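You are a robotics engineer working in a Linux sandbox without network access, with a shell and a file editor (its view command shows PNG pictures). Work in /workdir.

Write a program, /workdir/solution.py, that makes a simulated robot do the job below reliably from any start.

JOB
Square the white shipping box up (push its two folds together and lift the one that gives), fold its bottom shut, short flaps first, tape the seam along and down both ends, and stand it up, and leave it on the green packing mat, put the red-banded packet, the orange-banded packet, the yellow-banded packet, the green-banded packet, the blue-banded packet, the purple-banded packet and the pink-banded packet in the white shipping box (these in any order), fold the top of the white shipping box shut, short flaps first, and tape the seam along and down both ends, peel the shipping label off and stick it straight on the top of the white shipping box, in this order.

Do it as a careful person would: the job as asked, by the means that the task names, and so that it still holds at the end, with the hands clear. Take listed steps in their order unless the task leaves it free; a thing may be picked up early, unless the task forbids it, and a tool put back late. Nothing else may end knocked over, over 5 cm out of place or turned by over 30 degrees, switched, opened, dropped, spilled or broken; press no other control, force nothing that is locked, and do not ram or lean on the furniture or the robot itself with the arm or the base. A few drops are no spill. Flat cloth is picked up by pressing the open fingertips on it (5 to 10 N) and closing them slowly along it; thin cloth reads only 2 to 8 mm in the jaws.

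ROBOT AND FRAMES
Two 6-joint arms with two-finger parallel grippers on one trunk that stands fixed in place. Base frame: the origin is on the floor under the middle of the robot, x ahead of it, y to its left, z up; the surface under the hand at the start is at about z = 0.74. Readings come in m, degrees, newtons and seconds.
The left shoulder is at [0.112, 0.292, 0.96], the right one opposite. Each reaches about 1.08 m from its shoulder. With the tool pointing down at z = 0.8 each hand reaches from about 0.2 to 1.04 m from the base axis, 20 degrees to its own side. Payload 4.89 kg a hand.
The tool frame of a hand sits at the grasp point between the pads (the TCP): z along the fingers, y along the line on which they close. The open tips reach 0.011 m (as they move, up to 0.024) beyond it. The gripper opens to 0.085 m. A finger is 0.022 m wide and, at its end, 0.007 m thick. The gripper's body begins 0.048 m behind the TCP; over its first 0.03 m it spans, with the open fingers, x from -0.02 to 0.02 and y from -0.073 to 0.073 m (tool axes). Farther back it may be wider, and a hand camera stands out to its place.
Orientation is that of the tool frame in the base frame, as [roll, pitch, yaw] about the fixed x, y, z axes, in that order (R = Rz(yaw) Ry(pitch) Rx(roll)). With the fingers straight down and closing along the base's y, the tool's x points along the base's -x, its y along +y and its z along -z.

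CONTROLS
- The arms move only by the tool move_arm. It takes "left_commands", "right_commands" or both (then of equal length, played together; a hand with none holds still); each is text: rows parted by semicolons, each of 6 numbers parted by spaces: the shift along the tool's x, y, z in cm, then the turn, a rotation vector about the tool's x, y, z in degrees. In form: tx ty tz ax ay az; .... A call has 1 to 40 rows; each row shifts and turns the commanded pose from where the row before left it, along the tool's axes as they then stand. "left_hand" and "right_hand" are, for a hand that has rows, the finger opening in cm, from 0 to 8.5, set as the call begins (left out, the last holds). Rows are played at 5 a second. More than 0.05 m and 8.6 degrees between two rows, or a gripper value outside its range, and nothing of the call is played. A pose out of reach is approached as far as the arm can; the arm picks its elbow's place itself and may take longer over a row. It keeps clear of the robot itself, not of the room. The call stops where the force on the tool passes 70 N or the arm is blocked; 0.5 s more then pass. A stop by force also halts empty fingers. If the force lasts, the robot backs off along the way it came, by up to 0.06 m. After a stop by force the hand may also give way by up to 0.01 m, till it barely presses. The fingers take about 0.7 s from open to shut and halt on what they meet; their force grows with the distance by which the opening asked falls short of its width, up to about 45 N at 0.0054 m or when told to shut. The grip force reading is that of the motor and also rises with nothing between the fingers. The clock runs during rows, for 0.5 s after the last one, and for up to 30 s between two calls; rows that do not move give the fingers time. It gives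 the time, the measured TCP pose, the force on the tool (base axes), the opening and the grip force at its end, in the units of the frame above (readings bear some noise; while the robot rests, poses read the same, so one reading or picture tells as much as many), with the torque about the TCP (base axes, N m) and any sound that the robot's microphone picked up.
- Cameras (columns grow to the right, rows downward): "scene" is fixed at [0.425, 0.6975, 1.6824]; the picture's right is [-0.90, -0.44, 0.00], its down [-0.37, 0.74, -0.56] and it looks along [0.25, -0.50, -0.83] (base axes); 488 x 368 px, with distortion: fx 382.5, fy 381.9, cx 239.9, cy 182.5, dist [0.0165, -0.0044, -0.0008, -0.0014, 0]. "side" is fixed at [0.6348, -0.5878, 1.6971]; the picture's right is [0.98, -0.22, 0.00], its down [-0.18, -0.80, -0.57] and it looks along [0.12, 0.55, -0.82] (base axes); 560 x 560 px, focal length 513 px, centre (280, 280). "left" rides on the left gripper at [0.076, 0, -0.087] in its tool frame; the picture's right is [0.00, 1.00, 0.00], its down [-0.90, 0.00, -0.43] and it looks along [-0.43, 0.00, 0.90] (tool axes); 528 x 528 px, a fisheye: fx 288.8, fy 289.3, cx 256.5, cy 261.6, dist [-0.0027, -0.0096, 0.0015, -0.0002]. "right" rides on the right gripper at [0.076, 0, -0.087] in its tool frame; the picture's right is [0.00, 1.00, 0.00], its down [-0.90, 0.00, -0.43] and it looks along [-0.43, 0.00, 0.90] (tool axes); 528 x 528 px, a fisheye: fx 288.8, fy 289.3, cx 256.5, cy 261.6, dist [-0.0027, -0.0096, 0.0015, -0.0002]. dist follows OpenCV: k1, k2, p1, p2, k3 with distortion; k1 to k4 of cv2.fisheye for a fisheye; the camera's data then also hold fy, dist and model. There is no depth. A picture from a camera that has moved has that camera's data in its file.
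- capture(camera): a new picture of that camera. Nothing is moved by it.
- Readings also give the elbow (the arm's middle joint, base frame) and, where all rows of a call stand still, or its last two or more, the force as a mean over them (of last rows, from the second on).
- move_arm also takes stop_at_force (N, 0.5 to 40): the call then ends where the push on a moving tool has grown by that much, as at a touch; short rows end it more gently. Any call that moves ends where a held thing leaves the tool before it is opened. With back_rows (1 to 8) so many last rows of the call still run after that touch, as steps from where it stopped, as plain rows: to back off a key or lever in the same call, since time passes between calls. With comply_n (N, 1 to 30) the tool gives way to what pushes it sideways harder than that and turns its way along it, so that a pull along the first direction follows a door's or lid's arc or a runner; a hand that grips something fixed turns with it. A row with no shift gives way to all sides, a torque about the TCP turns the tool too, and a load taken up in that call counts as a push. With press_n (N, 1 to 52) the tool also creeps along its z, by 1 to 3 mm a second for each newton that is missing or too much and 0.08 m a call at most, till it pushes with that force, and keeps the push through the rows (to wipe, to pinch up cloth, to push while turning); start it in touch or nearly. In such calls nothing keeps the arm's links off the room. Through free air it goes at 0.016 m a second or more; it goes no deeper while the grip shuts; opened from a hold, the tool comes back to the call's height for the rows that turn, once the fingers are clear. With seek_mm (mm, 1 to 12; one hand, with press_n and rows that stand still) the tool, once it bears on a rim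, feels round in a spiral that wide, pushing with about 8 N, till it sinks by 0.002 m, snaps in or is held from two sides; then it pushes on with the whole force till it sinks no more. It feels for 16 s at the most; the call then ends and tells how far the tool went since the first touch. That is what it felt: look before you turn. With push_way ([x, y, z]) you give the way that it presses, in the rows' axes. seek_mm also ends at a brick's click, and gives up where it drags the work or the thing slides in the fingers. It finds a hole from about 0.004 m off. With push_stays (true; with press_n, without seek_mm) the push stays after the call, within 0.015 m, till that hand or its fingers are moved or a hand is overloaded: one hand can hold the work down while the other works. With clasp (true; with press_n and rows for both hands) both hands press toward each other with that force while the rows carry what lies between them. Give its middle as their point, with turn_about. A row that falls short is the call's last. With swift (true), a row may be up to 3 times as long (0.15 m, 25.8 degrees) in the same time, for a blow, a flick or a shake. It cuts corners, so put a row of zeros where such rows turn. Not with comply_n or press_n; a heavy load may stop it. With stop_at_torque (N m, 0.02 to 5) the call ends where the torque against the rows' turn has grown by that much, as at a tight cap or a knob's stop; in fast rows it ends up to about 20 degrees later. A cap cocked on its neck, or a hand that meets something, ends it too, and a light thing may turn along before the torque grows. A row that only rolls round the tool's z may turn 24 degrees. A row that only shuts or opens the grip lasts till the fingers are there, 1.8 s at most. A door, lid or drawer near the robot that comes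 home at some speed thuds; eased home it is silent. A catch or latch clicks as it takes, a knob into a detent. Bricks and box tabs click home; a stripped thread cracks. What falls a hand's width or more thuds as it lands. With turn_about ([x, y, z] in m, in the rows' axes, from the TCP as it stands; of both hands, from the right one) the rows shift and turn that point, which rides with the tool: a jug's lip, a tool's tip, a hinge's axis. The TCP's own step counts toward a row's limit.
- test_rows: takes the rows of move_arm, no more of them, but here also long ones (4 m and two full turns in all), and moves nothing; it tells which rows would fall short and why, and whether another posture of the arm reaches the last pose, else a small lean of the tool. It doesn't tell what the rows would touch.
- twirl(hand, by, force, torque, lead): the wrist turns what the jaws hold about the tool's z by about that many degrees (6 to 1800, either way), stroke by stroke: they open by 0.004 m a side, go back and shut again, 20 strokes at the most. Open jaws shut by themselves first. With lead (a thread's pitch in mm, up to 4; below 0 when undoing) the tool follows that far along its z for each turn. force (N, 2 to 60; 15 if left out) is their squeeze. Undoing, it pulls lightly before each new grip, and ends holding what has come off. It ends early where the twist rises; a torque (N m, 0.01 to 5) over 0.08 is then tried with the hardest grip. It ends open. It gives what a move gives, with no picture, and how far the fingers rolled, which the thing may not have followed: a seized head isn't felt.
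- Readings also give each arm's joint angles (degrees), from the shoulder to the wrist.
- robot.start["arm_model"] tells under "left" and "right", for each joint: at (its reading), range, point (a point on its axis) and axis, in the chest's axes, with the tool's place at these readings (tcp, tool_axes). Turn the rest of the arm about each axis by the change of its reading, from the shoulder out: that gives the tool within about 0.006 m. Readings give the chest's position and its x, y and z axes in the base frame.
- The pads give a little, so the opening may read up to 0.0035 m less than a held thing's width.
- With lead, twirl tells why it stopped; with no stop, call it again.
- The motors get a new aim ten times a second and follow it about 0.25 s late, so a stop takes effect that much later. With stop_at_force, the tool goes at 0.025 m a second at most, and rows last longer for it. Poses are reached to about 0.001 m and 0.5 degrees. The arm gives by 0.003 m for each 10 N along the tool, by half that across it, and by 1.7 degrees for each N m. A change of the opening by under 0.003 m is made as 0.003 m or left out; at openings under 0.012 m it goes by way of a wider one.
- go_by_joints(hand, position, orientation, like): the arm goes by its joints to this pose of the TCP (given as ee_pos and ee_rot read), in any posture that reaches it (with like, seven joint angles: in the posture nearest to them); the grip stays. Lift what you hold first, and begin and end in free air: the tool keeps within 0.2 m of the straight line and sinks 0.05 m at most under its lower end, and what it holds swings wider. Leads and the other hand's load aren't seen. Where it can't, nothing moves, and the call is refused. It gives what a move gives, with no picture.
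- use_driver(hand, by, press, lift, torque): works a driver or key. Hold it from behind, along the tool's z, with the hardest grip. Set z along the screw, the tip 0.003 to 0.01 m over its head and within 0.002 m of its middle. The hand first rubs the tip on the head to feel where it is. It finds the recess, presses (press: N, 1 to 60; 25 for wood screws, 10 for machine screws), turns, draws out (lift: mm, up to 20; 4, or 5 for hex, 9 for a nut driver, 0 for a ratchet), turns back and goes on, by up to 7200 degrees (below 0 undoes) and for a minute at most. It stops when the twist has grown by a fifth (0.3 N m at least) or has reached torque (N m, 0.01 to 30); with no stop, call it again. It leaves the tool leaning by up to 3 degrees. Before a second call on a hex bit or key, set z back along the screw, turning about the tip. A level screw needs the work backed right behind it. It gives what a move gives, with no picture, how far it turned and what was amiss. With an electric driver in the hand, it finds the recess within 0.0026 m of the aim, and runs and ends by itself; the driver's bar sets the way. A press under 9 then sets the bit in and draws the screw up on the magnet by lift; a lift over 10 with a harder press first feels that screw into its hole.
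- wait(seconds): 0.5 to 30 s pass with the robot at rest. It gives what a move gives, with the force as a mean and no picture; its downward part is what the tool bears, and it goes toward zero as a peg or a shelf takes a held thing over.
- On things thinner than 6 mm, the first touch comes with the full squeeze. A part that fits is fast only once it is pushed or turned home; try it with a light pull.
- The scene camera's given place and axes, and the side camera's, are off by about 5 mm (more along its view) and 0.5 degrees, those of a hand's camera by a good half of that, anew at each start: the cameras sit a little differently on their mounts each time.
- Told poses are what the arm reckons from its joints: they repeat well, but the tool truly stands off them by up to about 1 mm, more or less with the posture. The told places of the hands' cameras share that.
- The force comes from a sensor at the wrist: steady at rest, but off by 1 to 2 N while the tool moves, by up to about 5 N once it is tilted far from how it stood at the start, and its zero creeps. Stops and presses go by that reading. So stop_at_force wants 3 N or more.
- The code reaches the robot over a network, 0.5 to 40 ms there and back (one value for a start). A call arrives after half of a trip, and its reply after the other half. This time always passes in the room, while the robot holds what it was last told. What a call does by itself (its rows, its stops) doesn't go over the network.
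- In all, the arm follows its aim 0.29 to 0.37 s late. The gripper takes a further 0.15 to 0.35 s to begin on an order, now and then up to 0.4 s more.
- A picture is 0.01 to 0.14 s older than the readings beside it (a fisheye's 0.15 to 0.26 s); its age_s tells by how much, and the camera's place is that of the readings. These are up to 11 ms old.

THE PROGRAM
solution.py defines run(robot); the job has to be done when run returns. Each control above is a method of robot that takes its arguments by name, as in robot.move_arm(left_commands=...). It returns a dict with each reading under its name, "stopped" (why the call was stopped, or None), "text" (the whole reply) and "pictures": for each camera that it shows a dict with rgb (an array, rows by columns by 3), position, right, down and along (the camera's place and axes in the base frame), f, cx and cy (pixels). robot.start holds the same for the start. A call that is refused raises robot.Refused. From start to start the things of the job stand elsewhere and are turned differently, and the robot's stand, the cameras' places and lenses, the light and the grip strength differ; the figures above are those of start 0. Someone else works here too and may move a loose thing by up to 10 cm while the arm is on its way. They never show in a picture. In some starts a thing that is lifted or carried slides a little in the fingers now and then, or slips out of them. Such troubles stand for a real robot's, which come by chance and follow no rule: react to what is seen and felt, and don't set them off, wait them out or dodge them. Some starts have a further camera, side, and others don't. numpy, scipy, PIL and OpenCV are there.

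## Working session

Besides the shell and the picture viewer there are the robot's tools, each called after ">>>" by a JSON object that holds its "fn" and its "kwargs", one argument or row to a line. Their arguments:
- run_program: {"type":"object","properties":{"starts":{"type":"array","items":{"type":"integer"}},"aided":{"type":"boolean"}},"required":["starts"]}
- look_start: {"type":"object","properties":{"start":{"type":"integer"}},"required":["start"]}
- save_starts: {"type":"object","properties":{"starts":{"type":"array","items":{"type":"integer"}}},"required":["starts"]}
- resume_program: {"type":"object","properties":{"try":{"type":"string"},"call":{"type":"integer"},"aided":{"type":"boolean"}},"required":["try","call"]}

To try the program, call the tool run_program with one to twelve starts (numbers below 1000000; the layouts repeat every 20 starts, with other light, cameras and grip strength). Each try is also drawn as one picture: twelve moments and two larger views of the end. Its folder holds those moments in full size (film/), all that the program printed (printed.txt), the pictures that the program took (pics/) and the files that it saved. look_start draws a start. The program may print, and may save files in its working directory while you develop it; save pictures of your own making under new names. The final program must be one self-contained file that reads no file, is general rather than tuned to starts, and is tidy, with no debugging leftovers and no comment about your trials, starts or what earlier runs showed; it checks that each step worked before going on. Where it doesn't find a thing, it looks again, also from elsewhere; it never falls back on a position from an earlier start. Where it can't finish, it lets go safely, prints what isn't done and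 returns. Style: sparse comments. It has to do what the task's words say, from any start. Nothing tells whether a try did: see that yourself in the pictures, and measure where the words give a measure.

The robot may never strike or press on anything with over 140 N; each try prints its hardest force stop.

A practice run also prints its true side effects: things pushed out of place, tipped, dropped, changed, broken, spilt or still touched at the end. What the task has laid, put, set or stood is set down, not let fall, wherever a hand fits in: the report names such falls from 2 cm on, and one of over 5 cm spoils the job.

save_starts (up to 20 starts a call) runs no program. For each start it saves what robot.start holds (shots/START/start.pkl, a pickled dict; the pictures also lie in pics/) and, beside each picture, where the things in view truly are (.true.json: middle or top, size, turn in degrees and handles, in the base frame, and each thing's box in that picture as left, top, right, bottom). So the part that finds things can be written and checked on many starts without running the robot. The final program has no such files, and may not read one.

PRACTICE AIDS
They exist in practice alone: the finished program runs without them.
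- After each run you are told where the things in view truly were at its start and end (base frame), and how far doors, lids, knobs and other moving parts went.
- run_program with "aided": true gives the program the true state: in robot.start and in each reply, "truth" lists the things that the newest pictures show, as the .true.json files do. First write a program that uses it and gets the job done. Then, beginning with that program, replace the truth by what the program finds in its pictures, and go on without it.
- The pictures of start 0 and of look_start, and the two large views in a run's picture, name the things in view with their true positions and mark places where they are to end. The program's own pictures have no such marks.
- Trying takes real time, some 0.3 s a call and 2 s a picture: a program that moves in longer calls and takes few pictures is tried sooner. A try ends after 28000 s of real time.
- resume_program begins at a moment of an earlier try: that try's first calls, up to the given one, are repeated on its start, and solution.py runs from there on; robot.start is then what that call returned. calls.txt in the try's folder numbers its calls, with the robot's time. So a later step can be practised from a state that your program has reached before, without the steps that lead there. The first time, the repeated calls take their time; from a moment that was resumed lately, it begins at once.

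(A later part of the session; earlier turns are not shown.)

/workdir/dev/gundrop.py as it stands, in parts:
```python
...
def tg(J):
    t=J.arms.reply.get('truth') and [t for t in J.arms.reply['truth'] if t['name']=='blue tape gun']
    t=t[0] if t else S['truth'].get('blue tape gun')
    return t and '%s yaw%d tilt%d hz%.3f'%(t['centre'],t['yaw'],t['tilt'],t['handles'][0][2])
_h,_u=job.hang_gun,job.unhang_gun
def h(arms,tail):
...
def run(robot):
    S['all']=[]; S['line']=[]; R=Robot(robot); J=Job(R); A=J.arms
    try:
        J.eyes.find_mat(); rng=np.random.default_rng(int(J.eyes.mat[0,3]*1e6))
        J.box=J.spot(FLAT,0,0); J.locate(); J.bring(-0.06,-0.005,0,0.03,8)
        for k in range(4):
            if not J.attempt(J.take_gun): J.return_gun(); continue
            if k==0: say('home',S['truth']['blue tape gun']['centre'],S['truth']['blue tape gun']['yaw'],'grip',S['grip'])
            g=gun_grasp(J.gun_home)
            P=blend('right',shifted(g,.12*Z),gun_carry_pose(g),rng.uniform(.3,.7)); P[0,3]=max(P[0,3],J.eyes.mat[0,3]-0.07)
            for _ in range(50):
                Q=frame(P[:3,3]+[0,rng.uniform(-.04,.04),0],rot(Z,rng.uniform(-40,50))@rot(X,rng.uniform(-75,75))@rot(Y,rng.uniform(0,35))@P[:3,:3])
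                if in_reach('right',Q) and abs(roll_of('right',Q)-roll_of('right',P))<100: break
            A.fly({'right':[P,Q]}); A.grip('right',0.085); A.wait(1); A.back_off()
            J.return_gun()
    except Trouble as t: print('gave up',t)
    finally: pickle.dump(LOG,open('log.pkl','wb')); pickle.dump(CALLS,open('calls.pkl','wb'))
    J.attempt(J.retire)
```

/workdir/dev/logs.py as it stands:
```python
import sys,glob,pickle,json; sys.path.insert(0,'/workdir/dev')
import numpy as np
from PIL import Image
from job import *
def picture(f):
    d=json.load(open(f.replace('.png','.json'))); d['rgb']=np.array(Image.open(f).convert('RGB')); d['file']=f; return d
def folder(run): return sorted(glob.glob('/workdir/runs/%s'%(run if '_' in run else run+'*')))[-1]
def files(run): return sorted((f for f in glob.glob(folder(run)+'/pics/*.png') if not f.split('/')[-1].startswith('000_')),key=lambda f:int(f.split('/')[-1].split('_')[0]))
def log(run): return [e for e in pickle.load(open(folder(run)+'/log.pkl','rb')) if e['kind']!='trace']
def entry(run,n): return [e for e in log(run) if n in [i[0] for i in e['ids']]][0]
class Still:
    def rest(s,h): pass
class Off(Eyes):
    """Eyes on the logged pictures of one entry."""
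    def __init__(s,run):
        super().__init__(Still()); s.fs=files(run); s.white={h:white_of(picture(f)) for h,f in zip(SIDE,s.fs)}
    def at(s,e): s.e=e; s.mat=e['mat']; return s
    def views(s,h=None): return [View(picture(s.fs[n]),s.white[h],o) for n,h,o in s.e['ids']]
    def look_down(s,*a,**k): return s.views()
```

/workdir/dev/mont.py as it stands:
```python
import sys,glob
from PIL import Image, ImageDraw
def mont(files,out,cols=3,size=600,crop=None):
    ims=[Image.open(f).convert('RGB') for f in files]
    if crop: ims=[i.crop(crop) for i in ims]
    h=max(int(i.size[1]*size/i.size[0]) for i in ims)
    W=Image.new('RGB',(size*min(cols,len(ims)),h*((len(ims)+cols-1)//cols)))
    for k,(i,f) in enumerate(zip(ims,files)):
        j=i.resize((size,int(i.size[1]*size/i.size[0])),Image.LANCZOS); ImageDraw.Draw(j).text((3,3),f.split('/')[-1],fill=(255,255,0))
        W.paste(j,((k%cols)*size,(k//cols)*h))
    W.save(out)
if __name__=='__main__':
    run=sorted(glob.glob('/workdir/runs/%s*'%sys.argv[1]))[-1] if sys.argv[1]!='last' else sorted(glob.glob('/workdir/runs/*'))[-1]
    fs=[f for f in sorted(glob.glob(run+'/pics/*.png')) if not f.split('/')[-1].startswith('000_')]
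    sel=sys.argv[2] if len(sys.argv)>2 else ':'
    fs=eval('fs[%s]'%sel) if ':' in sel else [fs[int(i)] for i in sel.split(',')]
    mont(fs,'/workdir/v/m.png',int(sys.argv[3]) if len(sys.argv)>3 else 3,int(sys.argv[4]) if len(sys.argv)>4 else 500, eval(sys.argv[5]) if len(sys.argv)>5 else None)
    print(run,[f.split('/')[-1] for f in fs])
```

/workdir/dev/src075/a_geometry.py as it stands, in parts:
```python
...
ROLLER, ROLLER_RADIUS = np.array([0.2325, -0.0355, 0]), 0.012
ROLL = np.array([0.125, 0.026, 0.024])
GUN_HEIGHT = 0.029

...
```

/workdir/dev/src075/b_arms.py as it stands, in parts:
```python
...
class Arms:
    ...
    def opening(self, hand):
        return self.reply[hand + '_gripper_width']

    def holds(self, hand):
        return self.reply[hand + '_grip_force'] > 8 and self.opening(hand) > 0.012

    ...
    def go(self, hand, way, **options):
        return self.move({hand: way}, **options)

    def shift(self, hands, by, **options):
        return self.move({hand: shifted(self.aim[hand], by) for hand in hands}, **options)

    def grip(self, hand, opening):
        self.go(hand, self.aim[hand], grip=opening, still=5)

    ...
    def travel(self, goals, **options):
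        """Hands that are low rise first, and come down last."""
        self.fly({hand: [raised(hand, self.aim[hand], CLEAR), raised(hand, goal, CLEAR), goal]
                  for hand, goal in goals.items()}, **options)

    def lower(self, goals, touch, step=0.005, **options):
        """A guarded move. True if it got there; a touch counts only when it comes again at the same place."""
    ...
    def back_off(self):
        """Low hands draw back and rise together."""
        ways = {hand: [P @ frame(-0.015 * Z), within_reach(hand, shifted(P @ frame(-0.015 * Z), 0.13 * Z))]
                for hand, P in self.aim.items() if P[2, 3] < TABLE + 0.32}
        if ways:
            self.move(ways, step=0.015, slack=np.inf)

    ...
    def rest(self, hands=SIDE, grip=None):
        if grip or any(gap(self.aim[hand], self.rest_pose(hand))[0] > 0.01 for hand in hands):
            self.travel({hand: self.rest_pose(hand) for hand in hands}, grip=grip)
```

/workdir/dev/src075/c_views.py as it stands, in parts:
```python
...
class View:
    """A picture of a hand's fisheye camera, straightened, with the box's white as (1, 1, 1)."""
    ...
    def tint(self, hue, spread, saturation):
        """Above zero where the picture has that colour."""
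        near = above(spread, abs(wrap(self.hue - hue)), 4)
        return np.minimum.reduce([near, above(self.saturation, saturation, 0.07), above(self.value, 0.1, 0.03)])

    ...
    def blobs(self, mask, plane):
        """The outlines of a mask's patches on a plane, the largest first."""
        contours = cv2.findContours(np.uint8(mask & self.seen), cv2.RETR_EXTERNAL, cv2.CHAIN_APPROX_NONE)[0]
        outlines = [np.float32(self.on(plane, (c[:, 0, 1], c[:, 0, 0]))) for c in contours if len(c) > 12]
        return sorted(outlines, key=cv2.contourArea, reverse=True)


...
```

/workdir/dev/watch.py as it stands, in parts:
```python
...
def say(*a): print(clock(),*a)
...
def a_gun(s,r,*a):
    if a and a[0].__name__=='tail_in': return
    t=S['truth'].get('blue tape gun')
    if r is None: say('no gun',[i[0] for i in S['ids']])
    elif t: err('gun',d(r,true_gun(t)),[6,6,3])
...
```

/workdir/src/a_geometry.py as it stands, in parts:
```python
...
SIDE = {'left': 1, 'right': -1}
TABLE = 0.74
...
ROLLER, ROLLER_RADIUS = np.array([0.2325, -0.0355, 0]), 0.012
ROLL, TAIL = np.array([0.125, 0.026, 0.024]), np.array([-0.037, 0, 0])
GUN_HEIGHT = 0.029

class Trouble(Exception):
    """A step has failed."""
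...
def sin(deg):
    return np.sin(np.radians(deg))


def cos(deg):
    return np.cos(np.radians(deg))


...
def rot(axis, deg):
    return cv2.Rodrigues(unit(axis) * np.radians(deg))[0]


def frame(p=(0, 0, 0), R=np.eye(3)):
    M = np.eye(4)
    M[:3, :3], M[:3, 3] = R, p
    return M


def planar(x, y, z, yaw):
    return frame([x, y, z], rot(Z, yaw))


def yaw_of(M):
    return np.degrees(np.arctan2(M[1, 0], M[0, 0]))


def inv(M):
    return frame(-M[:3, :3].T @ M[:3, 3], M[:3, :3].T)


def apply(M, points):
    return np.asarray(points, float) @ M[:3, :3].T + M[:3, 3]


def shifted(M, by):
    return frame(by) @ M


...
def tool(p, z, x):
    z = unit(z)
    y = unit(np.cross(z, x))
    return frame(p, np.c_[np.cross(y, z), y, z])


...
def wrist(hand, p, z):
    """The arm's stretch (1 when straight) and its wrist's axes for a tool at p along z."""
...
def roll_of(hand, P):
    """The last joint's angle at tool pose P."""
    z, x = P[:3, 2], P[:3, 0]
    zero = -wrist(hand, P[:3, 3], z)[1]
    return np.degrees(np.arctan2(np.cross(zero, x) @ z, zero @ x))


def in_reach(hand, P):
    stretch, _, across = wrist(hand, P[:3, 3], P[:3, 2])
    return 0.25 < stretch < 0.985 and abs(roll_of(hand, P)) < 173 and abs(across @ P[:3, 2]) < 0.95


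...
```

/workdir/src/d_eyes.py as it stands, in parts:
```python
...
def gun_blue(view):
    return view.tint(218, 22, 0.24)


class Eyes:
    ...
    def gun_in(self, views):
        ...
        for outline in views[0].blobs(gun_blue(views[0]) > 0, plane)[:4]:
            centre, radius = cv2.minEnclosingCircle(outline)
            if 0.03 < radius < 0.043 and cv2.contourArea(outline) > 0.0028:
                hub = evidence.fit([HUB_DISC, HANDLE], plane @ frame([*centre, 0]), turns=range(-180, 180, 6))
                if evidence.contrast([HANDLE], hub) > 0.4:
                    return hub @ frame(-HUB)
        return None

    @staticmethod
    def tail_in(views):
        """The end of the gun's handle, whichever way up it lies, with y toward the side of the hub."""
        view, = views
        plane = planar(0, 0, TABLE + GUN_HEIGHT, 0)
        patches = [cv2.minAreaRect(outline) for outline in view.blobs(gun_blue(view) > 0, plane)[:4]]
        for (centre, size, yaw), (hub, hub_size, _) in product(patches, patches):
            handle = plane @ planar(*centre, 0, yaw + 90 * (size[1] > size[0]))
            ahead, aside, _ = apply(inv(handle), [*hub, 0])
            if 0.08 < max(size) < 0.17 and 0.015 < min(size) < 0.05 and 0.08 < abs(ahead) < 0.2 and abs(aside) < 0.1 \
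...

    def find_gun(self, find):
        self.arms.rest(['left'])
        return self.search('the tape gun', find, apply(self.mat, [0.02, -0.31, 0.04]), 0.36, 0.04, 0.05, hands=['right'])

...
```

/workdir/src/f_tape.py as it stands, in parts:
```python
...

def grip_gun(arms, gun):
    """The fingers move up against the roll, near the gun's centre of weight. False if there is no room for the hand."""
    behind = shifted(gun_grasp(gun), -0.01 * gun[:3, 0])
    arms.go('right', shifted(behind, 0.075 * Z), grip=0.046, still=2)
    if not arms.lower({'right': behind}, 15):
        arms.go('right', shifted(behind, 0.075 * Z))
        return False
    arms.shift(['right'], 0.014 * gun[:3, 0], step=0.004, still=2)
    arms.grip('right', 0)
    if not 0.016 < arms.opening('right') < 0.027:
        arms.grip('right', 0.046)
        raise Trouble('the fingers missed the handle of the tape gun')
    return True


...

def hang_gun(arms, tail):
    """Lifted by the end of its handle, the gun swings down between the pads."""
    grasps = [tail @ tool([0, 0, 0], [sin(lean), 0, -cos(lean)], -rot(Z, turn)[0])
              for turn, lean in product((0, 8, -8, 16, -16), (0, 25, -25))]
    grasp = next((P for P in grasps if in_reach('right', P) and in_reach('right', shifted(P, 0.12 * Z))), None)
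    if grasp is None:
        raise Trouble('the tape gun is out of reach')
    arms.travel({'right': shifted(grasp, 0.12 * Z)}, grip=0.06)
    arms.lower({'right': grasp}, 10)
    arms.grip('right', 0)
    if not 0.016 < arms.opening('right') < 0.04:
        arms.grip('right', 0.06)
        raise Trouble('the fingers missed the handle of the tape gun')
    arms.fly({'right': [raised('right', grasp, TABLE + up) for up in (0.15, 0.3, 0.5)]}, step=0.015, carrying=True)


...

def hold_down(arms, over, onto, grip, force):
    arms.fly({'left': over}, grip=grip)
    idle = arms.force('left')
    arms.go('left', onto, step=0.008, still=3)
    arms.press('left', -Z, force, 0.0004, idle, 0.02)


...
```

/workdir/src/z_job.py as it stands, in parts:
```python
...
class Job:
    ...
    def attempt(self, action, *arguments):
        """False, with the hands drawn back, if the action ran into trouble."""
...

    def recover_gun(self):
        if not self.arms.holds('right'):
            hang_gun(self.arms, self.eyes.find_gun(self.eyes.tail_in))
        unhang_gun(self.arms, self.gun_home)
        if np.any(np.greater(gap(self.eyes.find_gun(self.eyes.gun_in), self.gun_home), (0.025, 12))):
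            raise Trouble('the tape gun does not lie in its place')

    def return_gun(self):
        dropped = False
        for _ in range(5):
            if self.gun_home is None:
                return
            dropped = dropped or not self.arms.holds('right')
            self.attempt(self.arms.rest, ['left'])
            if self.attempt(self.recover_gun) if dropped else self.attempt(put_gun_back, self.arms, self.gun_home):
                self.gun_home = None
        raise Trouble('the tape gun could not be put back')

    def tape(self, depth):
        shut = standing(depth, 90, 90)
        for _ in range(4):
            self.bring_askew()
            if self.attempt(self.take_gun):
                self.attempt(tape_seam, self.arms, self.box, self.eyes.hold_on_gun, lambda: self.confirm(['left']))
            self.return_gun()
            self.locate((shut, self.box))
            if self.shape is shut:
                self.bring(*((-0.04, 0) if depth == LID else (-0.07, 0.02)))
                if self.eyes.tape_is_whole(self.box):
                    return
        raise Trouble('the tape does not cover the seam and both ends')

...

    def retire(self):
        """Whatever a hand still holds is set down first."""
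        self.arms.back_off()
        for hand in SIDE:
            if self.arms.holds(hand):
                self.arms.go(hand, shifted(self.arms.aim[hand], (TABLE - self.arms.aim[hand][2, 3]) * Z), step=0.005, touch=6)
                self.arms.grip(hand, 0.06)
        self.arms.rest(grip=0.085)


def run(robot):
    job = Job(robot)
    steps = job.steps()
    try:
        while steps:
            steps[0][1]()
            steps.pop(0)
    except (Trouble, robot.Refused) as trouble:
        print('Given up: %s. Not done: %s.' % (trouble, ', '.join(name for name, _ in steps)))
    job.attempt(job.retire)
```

>>> {"fn": "run_program", "kwargs": {
  "starts": [600,601,606,608],
  "aided": true
}}

```text
start 600: the program ran to its end; ended at 224 s after 104 calls; force stops 0; side effects: pc gun on the floor; picture: runs/076_start600/film.png
truly, at the start (base frame, m): white shipping box middle [0.74, 0.135, 0.742], turned -90.0 degrees; green packing mat top [0.748, 0.05, 0.74], turned 90.0 degrees; red-banded packet middle [0.609, 0.363, 0.75], turned -157.0 degrees; white shipping box inside top [0.695, 0.135, 0.828], turned -90.0 degrees; orange-banded packet middle [0.72, 0.345, 0.75], turned -92.0 degrees; yellow-banded packet middle [0.846, 0.328, 0.75], turned 8.0 degrees; green-banded packet middle [0.919, 0.456, 0.75], turned 60.0 degrees; blue-banded packet middle [0.605, 0.477, 0.75], turned -121.0 degrees; purple-banded packet middle [0.745, 0.571, 0.75], turned -177.0 degrees; pink-banded packet middle [0.802, 0.459, 0.75], turned -40.0 degrees; shipping label middle [0.798, -0.415, 0.815], turned -90.0 degrees; white shipping box back bottom flap middle [0.646, -0.035, 0.752], turned to 0.0 degrees (shut 90.0, open 0.0); white shipping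 box right bottom flap middle [0.65, -0.08, 0.745], turned to -0.0 degrees (shut 90.0, open 0.0); white shipping box front bottom flap middle [0.646, 0.135, 0.742], turned to 0.0 degrees (shut 90.0, open 0.0); white shipping box back wall middle [0.74, -0.035, 0.752], turned to 178.0 degrees (shut 90.0, open 0.0); white shipping box left bottom flap middle [0.65, 0.18, 0.749], turned to 0.0 degrees (shut 90.0, open 0.0)
truly, at the end (base frame, m): white shipping box middle [0.688, 0.139, 0.742], turned -89.0 degrees; green packing mat top [0.748, 0.05, 0.74], turned 90.0 degrees; red-banded packet middle [0.609, 0.363, 0.75], turned -157.0 degrees; white shipping box inside top [0.643, 0.138, 0.828], turned -89.0 degrees; orange-banded packet middle [0.72, 0.345, 0.75], turned -92.0 degrees; yellow-banded packet middle [0.846, 0.328, 0.75], turned 8.0 degrees; green-banded packet middle [0.919, 0.456, 0.75], turned 60.0 degrees; blue-banded packet middle [0.605, 0.477, 0.75], turned -121.0 degrees; purple-banded packet middle [0.745, 0.571, 0.75], turned -177.0 degrees; pink-banded packet middle [0.802, 0.459, 0.75], turned -40.0 degrees; shipping label middle [0.798, -0.415, 0.815], turned -90.0 degrees; white shipping box left bottom flap middle [0.597, 0.182, 0.748], turned to 0.3 degrees (shut 90.0, open 0.0)
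truly, parts that move: white shipping box back bottom flap turns from 90 (shut) to 0 (open) degrees: 0 at the start, 0 to 0.1 on the way, 0.1 at the end; white shipping box right bottom flap turns from 90 (shut) to 0 (open) degrees: -0 at the start, -0 to -0 on the way, 0 at the end; white shipping box front bottom flap turns from 90 (shut) to 0 (open) degrees: 0 at the start, 0 to 0 on the way, 0 at the end; white shipping box back wall turns from 90 (shut) to 0 (open) degrees: 178 at the start, 178 to 178 on the way, 178 at the end; white shipping box left bottom flap turns from 90 (shut) to 0 (open) degrees: 0 at the start, 0 to 0.3 on the way, 0.3 at the end; white shipping box left wall turns from 90 (shut) to 0 (open) degrees: 2 at the start, 2 to 2 on the way, 2 at the end; white shipping box right wall turns from 90 (shut) to 0 (open) degrees: 2 at the start, 2 to 2 on the way, 2 at the end; white shipping box back top flap turns from 90 (shut) to 0 (open) degrees: 0 at the start, 0 to 0.1 on the way, 0.1 at the end
57 OFF hold [ 0.7  0.4 -6.8] pic [10]
61 home [0.763, -0.256, 0.769] 8.0 grip 43
65 heard thud call 33
79  lies [0.602, -0.226, 0.766] yaw19 tilt174 hz0.757 handle in tail frame [-39.  -3. -12.] pic 11
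106   hangs w22 [0.596, -0.229, 1.171] yaw19 tilt157 hz1.207
134 heard thud call 48
135   laid [0.602, -0.226, 0.766] yaw19 tilt174 hz0.757
Setback: the tape gun is nowhere to be seen
154   (call 59)
Setback: the tape gun is nowhere to be seen
170   (call 70)
Setback: the tape gun is nowhere to be seen
186   (call 81)
Setback: the tape gun is nowhere to be seen
203   (call 92)
Setback: the tape gun is nowhere to be seen
219   (call 103)
gave up the tape gun could not be put back

start 601: the program ran to its end; ended at 341 s after 129 calls; force stops 0; side effects: none; picture: runs/076_start601/film.png
truly, at the start (base frame, m): white shipping box middle [0.629, 0.098, 0.742], turned -75.0 degrees; green packing mat top [0.698, 0.05, 0.74], turned 90.0 degrees; red-banded packet middle [0.637, 0.345, 0.75], turned -121.0 degrees; white shipping box inside top [0.586, 0.086, 0.828], turned -75.0 degrees; orange-banded packet middle [0.543, 0.415, 0.75], turned -85.0 degrees; yellow-banded packet middle [0.906, 0.51, 0.75], turned 75.0 degrees; green-banded packet middle [0.774, 0.362, 0.75], turned -143.0 degrees; blue-banded packet middle [0.577, 0.577, 0.75], turned -75.0 degrees; purple-banded packet middle [0.679, 0.48, 0.75], turned -113.0 degrees; pink-banded packet middle [0.771, 0.507, 0.75], turned -96.0 degrees; shipping label middle [0.692, -0.428, 0.815], turned -106.0 degrees; white shipping box back wall middle [0.674, -0.066, 0.752], turned to 178.0 degrees (shut 90.0, open 0.0); white shipping box back bottom flap middle [0.583, -0.091, 0.752], turned to 0.0 degrees (shut 90.0, open 0.0); white shipping box back top flap middle [0.764, -0.041, 0.752], turned to 0.0 degrees (shut 90.0, open 0.0); white shipping box front bottom flap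 middle [0.539, 0.073, 0.742], turned to 0.0 degrees (shut 90.0, open 0.0); white shipping box left wall middle [0.617, 0.142, 0.749], turned to 2.0 degrees (shut 90.0, open 0.0)
truly, at the end (base frame, m): white shipping box middle [0.567, 0.112, 0.742], turned -90.0 degrees; green packing mat top [0.698, 0.05, 0.74], turned 90.0 degrees; red-banded packet middle [0.637, 0.345, 0.75], turned -121.0 degrees; white shipping box inside top [0.522, 0.113, 0.829], turned -90.0 degrees; orange-banded packet middle [0.543, 0.415, 0.75], turned -85.0 degrees; yellow-banded packet middle [0.906, 0.51, 0.75], turned 75.0 degrees; green-banded packet middle [0.774, 0.362, 0.75], turned -143.0 degrees; blue-banded packet middle [0.577, 0.577, 0.75], turned -75.0 degrees; purple-banded packet middle [0.679, 0.48, 0.75], turned -113.0 degrees; pink-banded packet middle [0.771, 0.507, 0.75], turned -96.0 degrees; shipping label middle [0.691, -0.429, 0.815], turned -105.0 degrees; label feeder middle [0.713, -0.436, 0.777], turned -105.0 degrees; blue tape gun middle [0.663, -0.217, 0.789], turned -1.0 degrees; white shipping box left bottom flap middle [0.477, 0.158, 0.748], turned to 0.6 degrees (shut 90.0, open 0.0); white shipping box left wall middle [0.567, 0.158, 0.749], turned to 2.0 degrees (shut 90.0, open 0.0)
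truly, parts that move: white shipping box back wall turns from 90 (shut) to 0 (open) degrees: 178 at the start, 178 to 178 on the way, 178 at the end; white shipping box back bottom flap turns from 90 (shut) to 0 (open) degrees: 0 at the start, 0 to 0.3 on the way, 0.3 at the end; white shipping box back top flap turns from 90 (shut) to 0 (open) degrees: 0 at the start, 0 to 0.4 on the way, 0.1 at the end; white shipping box front bottom flap turns from 90 (shut) to 0 (open) degrees: 0 at the start, 0 to 0 on the way, 0 at the end; white shipping box left wall turns from 90 (shut) to 0 (open) degrees: 2 at the start, 2 to 2 on the way, 2 at the end; white shipping box left top flap turns from 90 (shut) to 0 (open) degrees: 0 at the start, 0 to 0 on the way, 0 at the end; white shipping box front top flap turns from 90 (shut) to 0 (open) degrees: 0 at the start, 0 to 0.6 on the way, 0.2 at the end; white shipping box left bottom flap turns from 90 (shut) to 0 (open) degrees: 0 at the start, 0 to 0.6 on the way, 0.6 at the end
63 home [0.722, -0.25, 0.769] -7.0 grip 34
65 heard thud call 37
76  lies [0.698, -0.324, 0.769] yaw13 tilt0 hz0.769 handle in tail frame [36. -1.  0.] pic 13
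97   hangs w22 [0.577, -0.351, 1.097] yaw-165 tilt100 hz1.189
Setback: the load slipped out of the fingers
110   (call 48)
116  lies [0.749, -0.098, 0.777] yaw-43 tilt178 hz0.774 handle in tail frame [-17.   5.   5.] pic 14
137   hangs w22 [0.658, -0.059, 1.111] yaw-5 tilt91 hz1.205
166   laid [0.694, -0.246, 0.769] yaw-8 tilt0 hz0.769
208  lies [0.664, -0.293, 0.769] yaw-7 tilt0 hz0.769 handle in tail frame [38. -1.  0.] pic 19
230   hangs w22 [0.538, -0.278, 1.096] yaw177 tilt99 hz1.188
Setback: the load slipped out of the fingers
243   (call 86)
249  lies [0.722, -0.16, 0.773] yaw-58 tilt177 hz0.777 handle in tail frame [-49.   6.   8.] pic 20
269   hangs w22 [0.655, -0.071, 1.09] yaw-54 tilt92 hz1.183
Setback: the load slipped out of the fingers
282   (call 95)
Setback: the tape gun is nowhere to be seen
302   (call 106)
Setback: the tape gun is nowhere to be seen
319   (call 117)
Setback: the tape gun is nowhere to be seen
336   (call 128)
gave up the tape gun could not be put back

start 606: the program ran to its end; ended at 242 s after 97 calls; force stops 0; side effects: pc gun on the floor; picture: runs/076_start606/film.png
truly, at the start (base frame, m): white shipping box middle [0.784, -0.014, 0.742], turned -73.0 degrees; green packing mat top [0.798, -0.05, 0.74], turned 90.0 degrees; red-banded packet middle [0.654, 0.363, 0.75], turned 94.0 degrees; white shipping box inside top [0.742, -0.027, 0.828], turned -73.0 degrees; orange-banded packet middle [0.691, 0.241, 0.75], turned 177.0 degrees; yellow-banded packet middle [0.849, 0.279, 0.75], turned -82.0 degrees; green-banded packet middle [0.937, 0.265, 0.75], turned 126.0 degrees; blue-banded packet middle [0.723, 0.417, 0.75], turned -90.0 degrees; purple-banded packet middle [0.831, 0.464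, 0.75], turned -1.0 degrees; pink-banded packet middle [0.967, 0.389, 0.75], turned 95.0 degrees; shipping label middle [0.864, -0.536, 0.815], turned -119.0 degrees; white shipping box left bottom flap middle [0.685, 0.003, 0.749], turned to 0.0 degrees (shut 90.0, open 0.0); white shipping box front bottom flap middle [0.695, -0.041, 0.742], turned to 0.0 degrees (shut 90.0, open 0.0); white shipping box back bottom flap middle [0.743, -0.204, 0.752], turned to 0.0 degrees (shut 90.0, open 0.0); white shipping box left wall middle [0.772, 0.029, 0.749], turned to 2.0 degrees (shut 90.0, open 0.0); white shipping box right bottom flap middle [0.76, -0.246, 0.745], turned to -0.0 degrees (shut 90.0, open 0.0)
truly, at the end (base frame, m): green packing mat top [0.798, -0.05, 0.74], turned 90.0 degrees; red-banded packet middle [0.654, 0.363, 0.75], turned 94.0 degrees; white shipping box inside top [0.681, 0.055, 0.828], turned -87.0 degrees; orange-banded packet middle [0.691, 0.241, 0.75], turned 177.0 degrees; yellow-banded packet middle [0.849, 0.279, 0.75], turned -82.0 degrees; green-banded packet middle [0.937, 0.265, 0.75], turned 126.0 degrees; blue-banded packet middle [0.723, 0.417, 0.75], turned -90.0 degrees; purple-banded packet middle [0.831, 0.464, 0.75], turned -1.0 degrees; pink-banded packet middle [0.967, 0.389, 0.75], turned 95.0 degrees; shipping label middle [0.864, -0.536, 0.815], turned -119.0 degrees
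truly, parts that move: white shipping box left bottom flap turns from 90 (shut) to 0 (open) degrees: 0 at the start, 0 to 0 on the way, 0 at the end; white shipping box front bottom flap turns from 90 (shut) to 0 (open) degrees: 0 at the start, 0 to 0.8 on the way, 0.4 at the end; white shipping box back bottom flap turns from 90 (shut) to 0 (open) degrees: 0 at the start, -0.5 to 0.4 on the way, -0.5 at the end; white shipping box left wall turns from 90 (shut) to 0 (open) degrees: 2 at the start, 2 to 2 on the way, 2 at the end; white shipping box right bottom flap turns from 90 (shut) to 0 (open) degrees: -0 at the start, -0 to 0.3 on the way, 0.3 at the end; white shipping box back wall turns from 90 (shut) to 0 (open) degrees: 178 at the start, 178 to 178 on the way, 178 at the end; white shipping box left top flap turns from 90 (shut) to 0 (open) degrees: 0 at the start, -0.6 to 0 on the way, -0.6 at the end; white shipping box back top flap turns from 90 (shut) to 0 (open) degrees: 0 at the start, -0.6 to 0.3 on the way, 0.3 at the end
67 home [0.913, -0.347, 0.769] 1.0 grip 43
71 heard thud call 34
89  lies [0.627, -0.293, 0.77] yaw7 tilt176 hz0.770 handle in tail frame [-52.   2.   1.] pic 11
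116   hangs w22 [0.485, -0.306, 1.092] yaw-175 tilt78 hz1.183
116 heard thud call 45
Setback: the load slipped out of the fingers
124   (call 45)
140  lies [0.914, -0.24, 0.767] yaw-83 tilt176 hz0.761 handle in tail frame [-34.  -3.  -8.] pic 16
162   hangs w22 [0.755, -0.283, 1.159] yaw-83 tilt149 hz1.207
178 heard thud call 62
Setback: the load slipped out of the fingers
183 heard thud call 63
186   (call 63)
Setback: the tape gun is nowhere to be seen
204   (call 74)
Setback: the tape gun is nowhere to be seen
221   (call 85)
Setback: the tape gun is nowhere to be seen
238   (call 96)
gave up the tape gun could not be put back

start 608: the program ran to its end; ended at 262 s after 123 calls; force stops 0; side effects: none; picture: runs/076_start608/film.png
truly, at the start (base frame, m): white shipping box middle [0.675, -0.026, 0.742], turned -88.0 degrees; green packing mat top [0.698, -0.1, 0.74], turned 90.0 degrees; red-banded packet middle [0.592, 0.195, 0.75], turned -87.0 degrees; white shipping box inside top [0.63, -0.027, 0.828], turned -88.0 degrees; orange-banded packet middle [0.712, 0.182, 0.75], turned 105.0 degrees; yellow-banded packet middle [0.827, 0.169, 0.75], turned 32.0 degrees; green-banded packet middle [0.904, 0.288, 0.75], turned 121.0 degrees; blue-banded packet middle [0.601, 0.379, 0.75], turned -35.0 degrees; purple-banded packet middle [0.784, 0.335, 0.75], turned 53.0 degrees; pink-banded packet middle [0.523, 0.208, 0.75], turned -91.0 degrees; shipping label middle [0.629, -0.594, 0.815], turned -89.0 degrees; white shipping box back bottom flap middle [0.587, -0.199, 0.752], turned to 0.0 degrees (shut 90.0, open 0.0); white shipping box back wall middle [0.681, -0.196, 0.752], turned to 178.0 degrees (shut 90.0, open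 0.0); white shipping box front bottom flap middle [0.581, -0.029, 0.742], turned to 0.0 degrees (shut 90.0, open 0.0); white shipping box left bottom flap middle [0.584, 0.016, 0.749], turned to 0.0 degrees (shut 90.0, open 0.0); white shipping box left wall middle [0.673, 0.019, 0.749], turned to 2.0 degrees (shut 90.0, open 0.0)
truly, at the end (base frame, m): white shipping box middle [0.639, -0.021, 0.742], turned -90.0 degrees; green packing mat top [0.698, -0.1, 0.74], turned 90.0 degrees; red-banded packet middle [0.592, 0.195, 0.75], turned -87.0 degrees; white shipping box inside top [0.595, -0.021, 0.828], turned -90.0 degrees; orange-banded packet middle [0.712, 0.182, 0.75], turned 105.0 degrees; yellow-banded packet middle [0.827, 0.169, 0.75], turned 32.0 degrees; green-banded packet middle [0.904, 0.288, 0.75], turned 121.0 degrees; blue-banded packet middle [0.601, 0.379, 0.75], turned -35.0 degrees; purple-banded packet middle [0.784, 0.335, 0.75], turned 53.0 degrees; pink-banded packet middle [0.523, 0.208, 0.75], turned -91.0 degrees; shipping label middle [0.629, -0.594, 0.815], turned -88.0 degrees; blue tape gun middle [0.572, -0.492, 0.781], turned -2.0 degrees; label feeder middle [0.652, -0.593, 0.777], turned -88.0 degrees; white shipping box back bottom flap middle [0.545, -0.19, 0.752], turned to 0.0 degrees (shut 90.0, open 0.0); white shipping box back wall middle [0.639, -0.191, 0.752], turned to 178.0 degrees (shut 90.0, open 0.0)
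truly, parts that move: white shipping box back bottom flap turns from 90 (shut) to 0 (open) degrees: 0 at the start, 0 to 0 on the way, 0 at the end; white shipping box back wall turns from 90 (shut) to 0 (open) degrees: 178 at the start, 178 to 178 on the way, 178 at the end; white shipping box front bottom flap turns from 90 (shut) to 0 (open) degrees: 0 at the start, 0 to 0 on the way, 0 at the end; white shipping box left bottom flap turns from 90 (shut) to 0 (open) degrees: 0 at the start, 0 to 0 on the way, 0 at the end; white shipping box left wall turns from 90 (shut) to 0 (open) degrees: 2 at the start, 2 to 2 on the way, 2 at the end; white shipping box back top flap turns from 90 (shut) to 0 (open) degrees: 0 at the start, 0 to 0 on the way, 0 at the end; white shipping box right top flap turns from 90 (shut) to 0 (open) degrees: -0 at the start, -0 to -0 on the way, -0 at the end; white shipping box left top flap turns from 90 (shut) to 0 (open) degrees: 0 at the start, 0 to 0 on the way, 0 at the end
68 OFF hold [-0.3 -0.3 -5.4] pic [10]
71 home [0.725, -0.411, 0.769] 3.0 grip 40
101  lies [0.57, -0.504, 0.781] yaw0 tilt90 hz0.743 handle in tail frame [-124.   15.  -26.] pic 15
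Setback: the fingers missed the handle of the tape gun
117   (call 56)
133  lies [0.568, -0.493, 0.781] yaw2 tilt90 hz0.743 handle in tail frame [125.  -6. -26.] pic 20
Setback: the fingers missed the handle of the tape gun
156   (call 73)
176  lies [0.572, -0.492, 0.781] yaw0 tilt90 hz0.743 handle in tail frame [-125.    7.  -26.] pic 25
Setback: the fingers missed the handle of the tape gun
192   (call 89)
208  lies [0.575, -0.492, 0.782] yaw0 tilt90 hz0.745 handle in tail frame [-126.   13.  -24.] pic 30
Setback: the fingers missed the handle of the tape gun
225   (call 105)
240  lies [0.573, -0.492, 0.782] yaw-1 tilt90 hz0.744 handle in tail frame [-125.   10.  -25.] pic 35
Setback: the fingers missed the handle of the tape gun
257   (call 121)
gave up the tape gun could not be put back
```

```bash
cd /workdir
python3 - <<'E'
import sys; sys.path.insert(0,'/workdir/dev')
from logs import *
from mont import mont
a=files('076_start601'); b=files('076_start608'); c=files('076_start600'); d=files('076_start606')
mont([a[21],a[22],a[24],b[11],b[15],d[11]],'/workdir/v/m.png',3,440)
E
```

```text
(no output)
```

View /workdir/v/m.png

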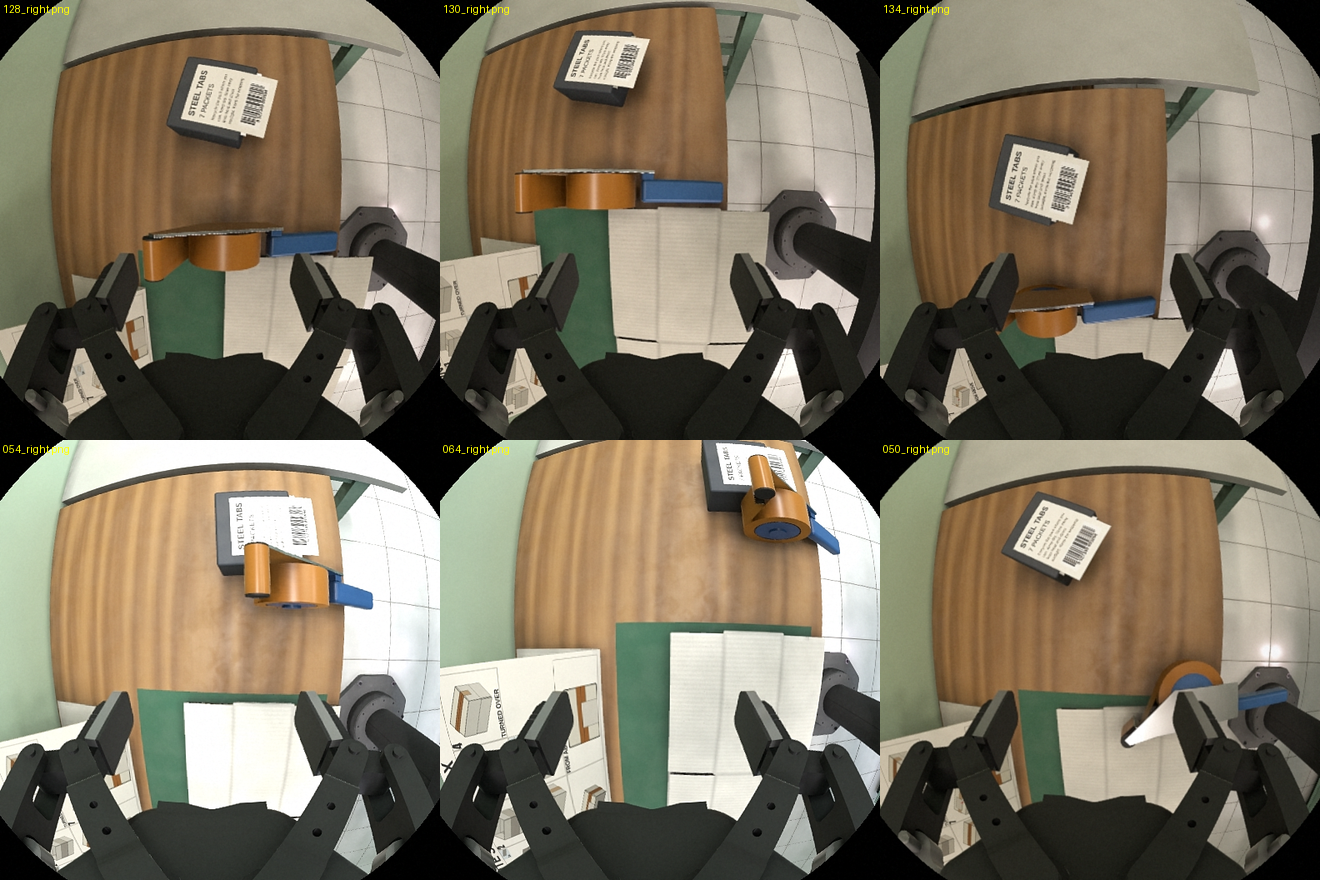

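```bash
cd /workdir && cat > dev/ed.py <<'E'
def sub(f,a,b):
    s=open(f).read(); assert s.count(a)==1,(f,a,s.count(a)); open(f,'w').write(s.replace(a,b))
def between(f,a,b,new):
    s=open(f).read(); assert s.count(a)==1,(f,a,s.count(a)); i=s.index(a); j=s.index(b,i+1); open(f,'w').write(s[:i]+new+s[j:])
E
python3 - <<'E'
import sys; sys.path.insert(0,'dev')
from ed import *
sub('src/a_geometry.py','''ROLL, TAIL = np.array([0.125, 0.026, 0.024]), np.array([-0.037, 0, 0])
''','''ROLL = np.array([0.125, 0.026, 0.024])
''')
between('src/d_eyes.py','''    @staticmethod
    def tail_in''','    def find_gun(','''    def handle_in(self, views):
        """The middle of the gun's handle, with x toward the roll, and whether the gun lies hub up."""
        view, = views
        plane = planar(0, 0, TABLE + GUN_HEIGHT, 0)
        coloured = view.seen & (np.maximum(gun_blue(view), view.tint(26, 12, 0.68)) > 0)
        for outline in view.blobs(gun_blue(view) > 0, plane)[:4]:
            centre, size, yaw = cv2.minAreaRect(outline)
            if 0.09 < max(size) < 0.17 and 0.015 < min(size) < 0.045:
                poses = [plane @ planar(*centre, 0, yaw + 90 * (size[1] > size[0]) + turn) for turn in (0, 180)]
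                ahead = [np.sum(np.linalg.norm(view.on(pose, coloured) - [0.16, 0], axis=-1) < 0.08) for pose in poses]
                if max(ahead) > 600:
                    return poses[np.argmax(ahead)], self.gun_in(views) is not None
        return None

''')
between('src/f_tape.py','def hang_gun','def hold_down','''def pick_gun_up(arms, handle):
    """Whichever way up it lies. Returns the tool's pose on the handle."""
    for turn, lean in product((0, 8, -8), (30, 15, 0)):
        hold = planar(0.015, 0, 0, turn) @ tool([0, 0, 0], [sin(lean), 0, -cos(lean)], -X)
        if all(in_reach('right', shifted(handle @ hold, up * Z)) for up in (0, 0.12)):
            arms.travel({'right': shifted(handle @ hold, 0.12 * Z)}, grip=0.07)
            arms.lower({'right': handle @ hold}, 10)
            shut_on_handle(arms, 0.038)
            arms.shift(['right'], 0.1 * Z, step=0.015, still=3, carrying=True)
            return hold
    raise Trouble('the tape gun is out of reach')


def set_gun_down(arms, pose):
    arms.travel({'right': shifted(pose, 0.14 * Z)}, step=0.025, turn=5, carrying=True)
    arms.lower({'right': pose}, 7, carrying=True)
    arms.grip('right', 0.06)
    arms.go('right', arms.aim['right'] @ frame(-0.08 * Z), step=0.008)


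''')
sub('src/f_tape.py','''    arms.grip('right', 0)
    if not 0.016 < arms.opening('right') < 0.027:
        arms.grip('right', 0.046)
        raise Trouble('the fingers missed the handle of the tape gun')
    return True
''','''    shut_on_handle(arms, 0.027)
    return True
''')
sub('src/f_tape.py','''def grip_gun(''','''def shut_on_handle(arms, widest):
    arms.grip('right', 0)
    if not 0.016 < arms.opening('right') < widest:
        arms.grip('right', 0.046)
        raise Trouble('the fingers missed the handle of the tape gun')


def grip_gun(''')
between('src/z_job.py','    def recover_gun','    def tape(','''    def recover_gun(self):
        """The dropped gun is laid in its place, or first rolled on by a quarter turn."""
        self.arms.set_down('right')
        handle, hub_up = self.eyes.find_gun(self.eyes.handle_in)
        hold = pick_gun_up(self.arms, handle)
        on_edge = self.arms.opening('right') > 0.026
        if hub_up and not on_edge:
            set_gun_down(self.arms, self.gun_home @ hold)
            self.gun_home = None
        else:
            yaw, roll = (0, 45) if on_edge else (-25, 82)
            set_gun_down(self.arms, self.eyes.mat @ planar(-0.095, -0.29, GUN_HEIGHT, yaw) @ frame(R=rot(X, roll)) @ hold)

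    def return_gun(self):
        if self.gun_home is not None and self.arms.holds('right'):
            self.attempt(self.arms.rest, ['left'])
            if self.attempt(put_gun_back, self.arms, self.gun_home):
                self.gun_home = None
        for _ in range(7):
            if self.gun_home is None:
                return
            self.attempt(self.recover_gun)
        raise Trouble('the tape gun could not be put back')

''')
between('src/z_job.py','    def retire','def run(','''    def retire(self):
        self.arms.back_off()
        for hand in SIDE:
            self.arms.set_down(hand)
        self.arms.rest(grip=0.085)


''')
sub('src/b_arms.py','''    @staticmethod
    def rest_pose''','''    def set_down(self, hand):
        """Whatever the hand still holds."""
        if self.holds(hand):
            self.shift([hand], (TABLE - self.aim[hand][2, 3]) * Z, step=0.005, touch=6)
            self.grip(hand, 0.06)

    @staticmethod
    def rest_pose''')
between('dev/gundrop.py','_h,_u=job','def run(','''_h,_u=job.pick_gun_up,job.set_gun_down
def h(arms,tail):
    t=S['truth'].get('blue tape gun')
    say(' lies',tg(S['job']),'err',t and (apply(inv(tail),t['handles'][0])*1000).round(),'pic',S['n']-1)
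    r=_h(arms,tail); say('   w%.0f'%(1000*arms.opening('right')),tg(S['job'])); return r
job.pick_gun_up=h
''')
sub('dev/gundrop.py','''            J.return_gun()
    except''','''            J.return_gun(); say('END',tg(J))
    except''')
sub('dev/watch.py',"'tail_in'","'handle_in'")
E
python3 - <<'E'
import sys; sys.path.insert(0,'/workdir/dev')
from logs import *
for run,ns in (('075_start506',[145,141]),('075_start508',list(range(109,114))+[102]),('076_start601',[13,14,19,20,21,22,24]),('076_start608',[11,12,13,14,15]),('076_start606',[11,12,13,14,15,16]),('076_start600',[11])):
    O=Off(run); O.mat=log(run)[-1]['mat']
    for n in ns:
        v=View(picture(O.fs[n]),O.white['right'],0.085); T=O.handle_in([v])
        print(run,n,T is not None and (T[0][:2,3].round(3),round(yaw_of(T[0])),T[1]))
for mx,my in ((.7,.05),(.7,-.1),(.85,.05),(.85,-.1)):
    for yaw,roll in((0,45),(-25,82)):
        for lean in (30,0):
            P=planar(mx,my,TABLE,0)@planar(-0.095,-0.29,GUN_HEIGHT,yaw)@frame(R=rot(X,roll))@tool([0.015,0,0],[sin(lean),0,-cos(lean)],-X)
            w=wrist('right',P[:3,3],P[:3,2]); print(mx,my,roll,lean,in_reach('right',P),round(w[0],2),w[1].round(2),round(w[2]@P[:3,2],2),round(roll_of('right',P)))
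E
```

```text
075_start506 145 (array([ 0.704, -0.394]), -21, True)
075_start506 141 (array([ 0.823, -0.378]), 2, True)
075_start508 109 False
075_start508 110 (array([ 0.722, -0.408]), -35, False)
075_start508 111 False
075_start508 112 False
075_start508 113 (array([ 0.719, -0.405]), -36, False)
075_start508 102 (array([ 0.629, -0.428]), 3, True)
076_start601 13 (array([ 0.617, -0.36 ]), 13, True)
076_start601 14 False
076_start601 19 (array([ 0.575, -0.298]), -7, True)
076_start601 20 False
076_start601 21 (array([ 0.577, -0.219]), 6, False)
076_start601 22 False
076_start601 24 False
076_start608 11 False
076_start608 12 False
076_start608 13 False
076_start608 14 (array([ 0.493, -0.51 ]), 4, False)
076_start608 15 False
076_start606 11 False
076_start606 12 False
076_start606 13 False
076_start606 14 False
076_start606 15 False
076_start606 16 False
076_start600 11 (array([ 0.498, -0.245]), 19, False)
0.7 0.05 45 30 True 0.43 [ 0.84 -0.19  0.5 ] 0.71 13
0.7 0.05 45 0 True 0.55 [ 0.96 -0.21 -0.21] 0.69 -17
0.7 0.05 82 30 True 0.51 [ 0.18 -0.05  0.98] 0.75 78
0.7 0.05 82 0 False 0.49 [ 0.85 -0.33  0.41] 0.99 25
0.7 -0.1 45 30 True 0.42 [ 0.84 -0.51  0.18] 0.78 -14
0.7 -0.1 45 0 True 0.58 [ 0.81 -0.41 -0.41] 0.63 -35
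0.7 -0.1 82 30 True 0.5 [ 0.29 -0.22  0.93] 0.94 66
0.7 -0.1 82 0 False 0.53 [ 0.43 -0.33 -0.84] 0.97 -58
0.85 0.05 45 30 True 0.61 [ 0.83 -0.13  0.54] 0.68 17
0.85 0.05 45 0 True 0.73 [ 0.97 -0.16 -0.16] 0.7 -13
0.85 0.05 82 30 True 0.67 [ 0.17 -0.03  0.99] 0.7 79
0.85 0.05 82 0 False 0.71 [ 0.64 -0.19  0.74] 0.98 49
0.85 -0.1 45 30 True 0.61 [ 0.87 -0.38  0.33] 0.76 -2
0.85 -0.1 45 0 True 0.76 [ 0.88 -0.34 -0.34] 0.66 -29
0.85 -0.1 82 30 True 0.67 [ 0.22 -0.11  0.97] 0.87 74
0.85 -0.1 82 0 False 0.67 [ 0.78 -0.43 -0.45] 0.99 -27
```

```bash
cd /workdir && cat > dev/hd.py <<'E'
import sys; sys.path.insert(0,'/workdir/dev')
from logs import *
for run,ns in (('075_start506',[145]),('075_start508',list(range(109,114))+[102]),('076_start601',[14,20,21,22,24]),('076_start608',[11,12,13,14,15]),('076_start606',[11,12,13,14,15,16]),('076_start600',[11,12,13,14,15,16])):
    O=Off(run); O.mat=log(run)[-1]['mat']
    for n in ns:
        view=View(picture(O.fs[n]),O.white['right'],0.085); o=''
        plane = planar(0, 0, TABLE + GUN_HEIGHT, 0)
        for outline in view.blobs(gun_blue(view) > 0, plane)[:4]:
            centre, size, yaw = cv2.minAreaRect(outline)
            if .05<max(size)<.25 and min(size)>.01:
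                poses = [plane @ planar(*centre, 0, yaw + 90 * (size[1] > size[0]) + turn) for turn in (0, 180)]
                o+=' | %s %s'%(np.round(centre,2),(np.sort(size)*1000).round())
                for sat in (.68,.6):
                    coloured = view.seen & (np.maximum(gun_blue(view), view.tint(26, 12, sat)) > 0)
                    o+=str([int(np.sum(np.linalg.norm(view.on(pose, coloured) - [0.15, 0], axis=-1) < 0.08)) for pose in poses])
        print(run[-3:],n,o)
E
python3 dev/hd.py
```

```text
506 145  | [ 0.7  -0.39] [ 45. 139.][0, 4620][0, 5625] | [ 0.85 -0.4 ] [56. 90.][1236, 1736][1236, 2519]
508 109  | [ 0.72 -0.41] [ 24. 118.][0, 586][0, 1131] | [ 0.81 -0.53] [23. 66.][1189, 0][1189, 0]
508 110  | [ 0.72 -0.41] [ 24. 130.][0, 1057][0, 1516] | [ 0.81 -0.53] [23. 67.][1357, 0][1392, 0]
508 111  | [ 0.8  -0.52] [21. 63.][349, 2][349, 2]
508 112  | [ 0.7  -0.39] [34. 61.][0, 1398][0, 1943] | [ 0.82 -0.52] [24. 67.][621, 3][644, 34]
508 113  | [ 0.72 -0.41] [ 24. 118.][0, 708][0, 980] | [ 0.8  -0.54] [20. 63.][1400, 0][1400, 0]
508 102  | [ 0.76 -0.39] [76. 76.][0, 222][0, 363] | [ 0.63 -0.43] [ 23. 135.][2203, 0][2938, 0]
601 14  | [ 0.7  -0.02] [36. 85.][0, 880][0, 1476] | [ 0.76 -0.13] [24. 65.][895, 0][895, 0]
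601 20  | [ 0.68 -0.06] [ 29. 116.][0, 520][0, 644] | [ 0.72 -0.2 ] [22. 62.][1203, 49][1203, 93]
601 21  | [ 0.58 -0.22] [ 40. 118.][2658, 0][3063, 0]
601 22  | [ 0.58 -0.22] [ 46. 126.][0, 2711][0, 3151]
601 24  | [ 0.59 -0.21] [ 40. 113.][394, 0][846, 0]
608 11  | [ 0.49 -0.51] [51. 85.][0, 1058][0, 2225]
608 12  | [ 0.5  -0.51] [ 52. 114.][0, 2427][0, 4573] | [ 0.61 -0.49] [21. 74.][2135, 36][2135, 92]
608 13  | [ 0.49 -0.51] [42. 54.][1691, 0][2551, 0]
608 14  | [ 0.49 -0.51] [ 43. 100.][1928, 0][2894, 0]
608 15  | [ 0.5  -0.51] [53. 99.][0, 915][0, 2394] | [ 0.59 -0.5 ] [28. 82.][0, 2281][0, 2281]
606 11  | [ 0.51 -0.29] [ 33. 115.][296, 0][1070, 0]
606 12  | [ 0.89 -0.27] [23. 64.][360, 401][360, 464] | [ 0.9  -0.14] [ 13. 101.][0, 1941][0, 2426]
606 13  | [ 0.9  -0.28] [24. 64.][0, 381][0, 470]
606 14  | [ 0.89 -0.27] [22. 62.][13, 555][13, 604]
606 15 
606 16  | [ 0.92 -0.14] [ 28. 108.][0, 502][0, 502] | [ 0.89 -0.28] [21. 63.][1119, 10][1119, 33]
600 11  | [ 0.5  -0.25] [ 33. 105.][1037, 0][2192, 0] | [ 0.64 -0.24] [24. 66.][0, 1810][2, 1810]
600 12  | [ 0.53 -0.23] [12. 51.][0, 0][0, 0]
600 13 
600 14 
600 15 
600 16 
```

```bash
cd /workdir && python3 - <<'E'
import sys; sys.path.insert(0,'dev')
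from ed import *
sub('src/d_eyes.py','view.tint(26, 12, 0.68)','view.tint(26, 12, 0.62)')
sub('src/d_eyes.py','if 0.09 < max(size) < 0.17 and 0.015 < min(size) < 0.045:','if 0.095 < max(size) < 0.17 and 0.015 < min(size) < 0.47 * max(size):')
sub('src/d_eyes.py','max(ahead) > 600','max(ahead) > 300')
sub('src/f_tape.py','(30, 15, 0)','(38, 25, 10)')
sub('src/z_job.py','(-25, 82)','(-27, 82)')
E
```

```text
(no output)
```

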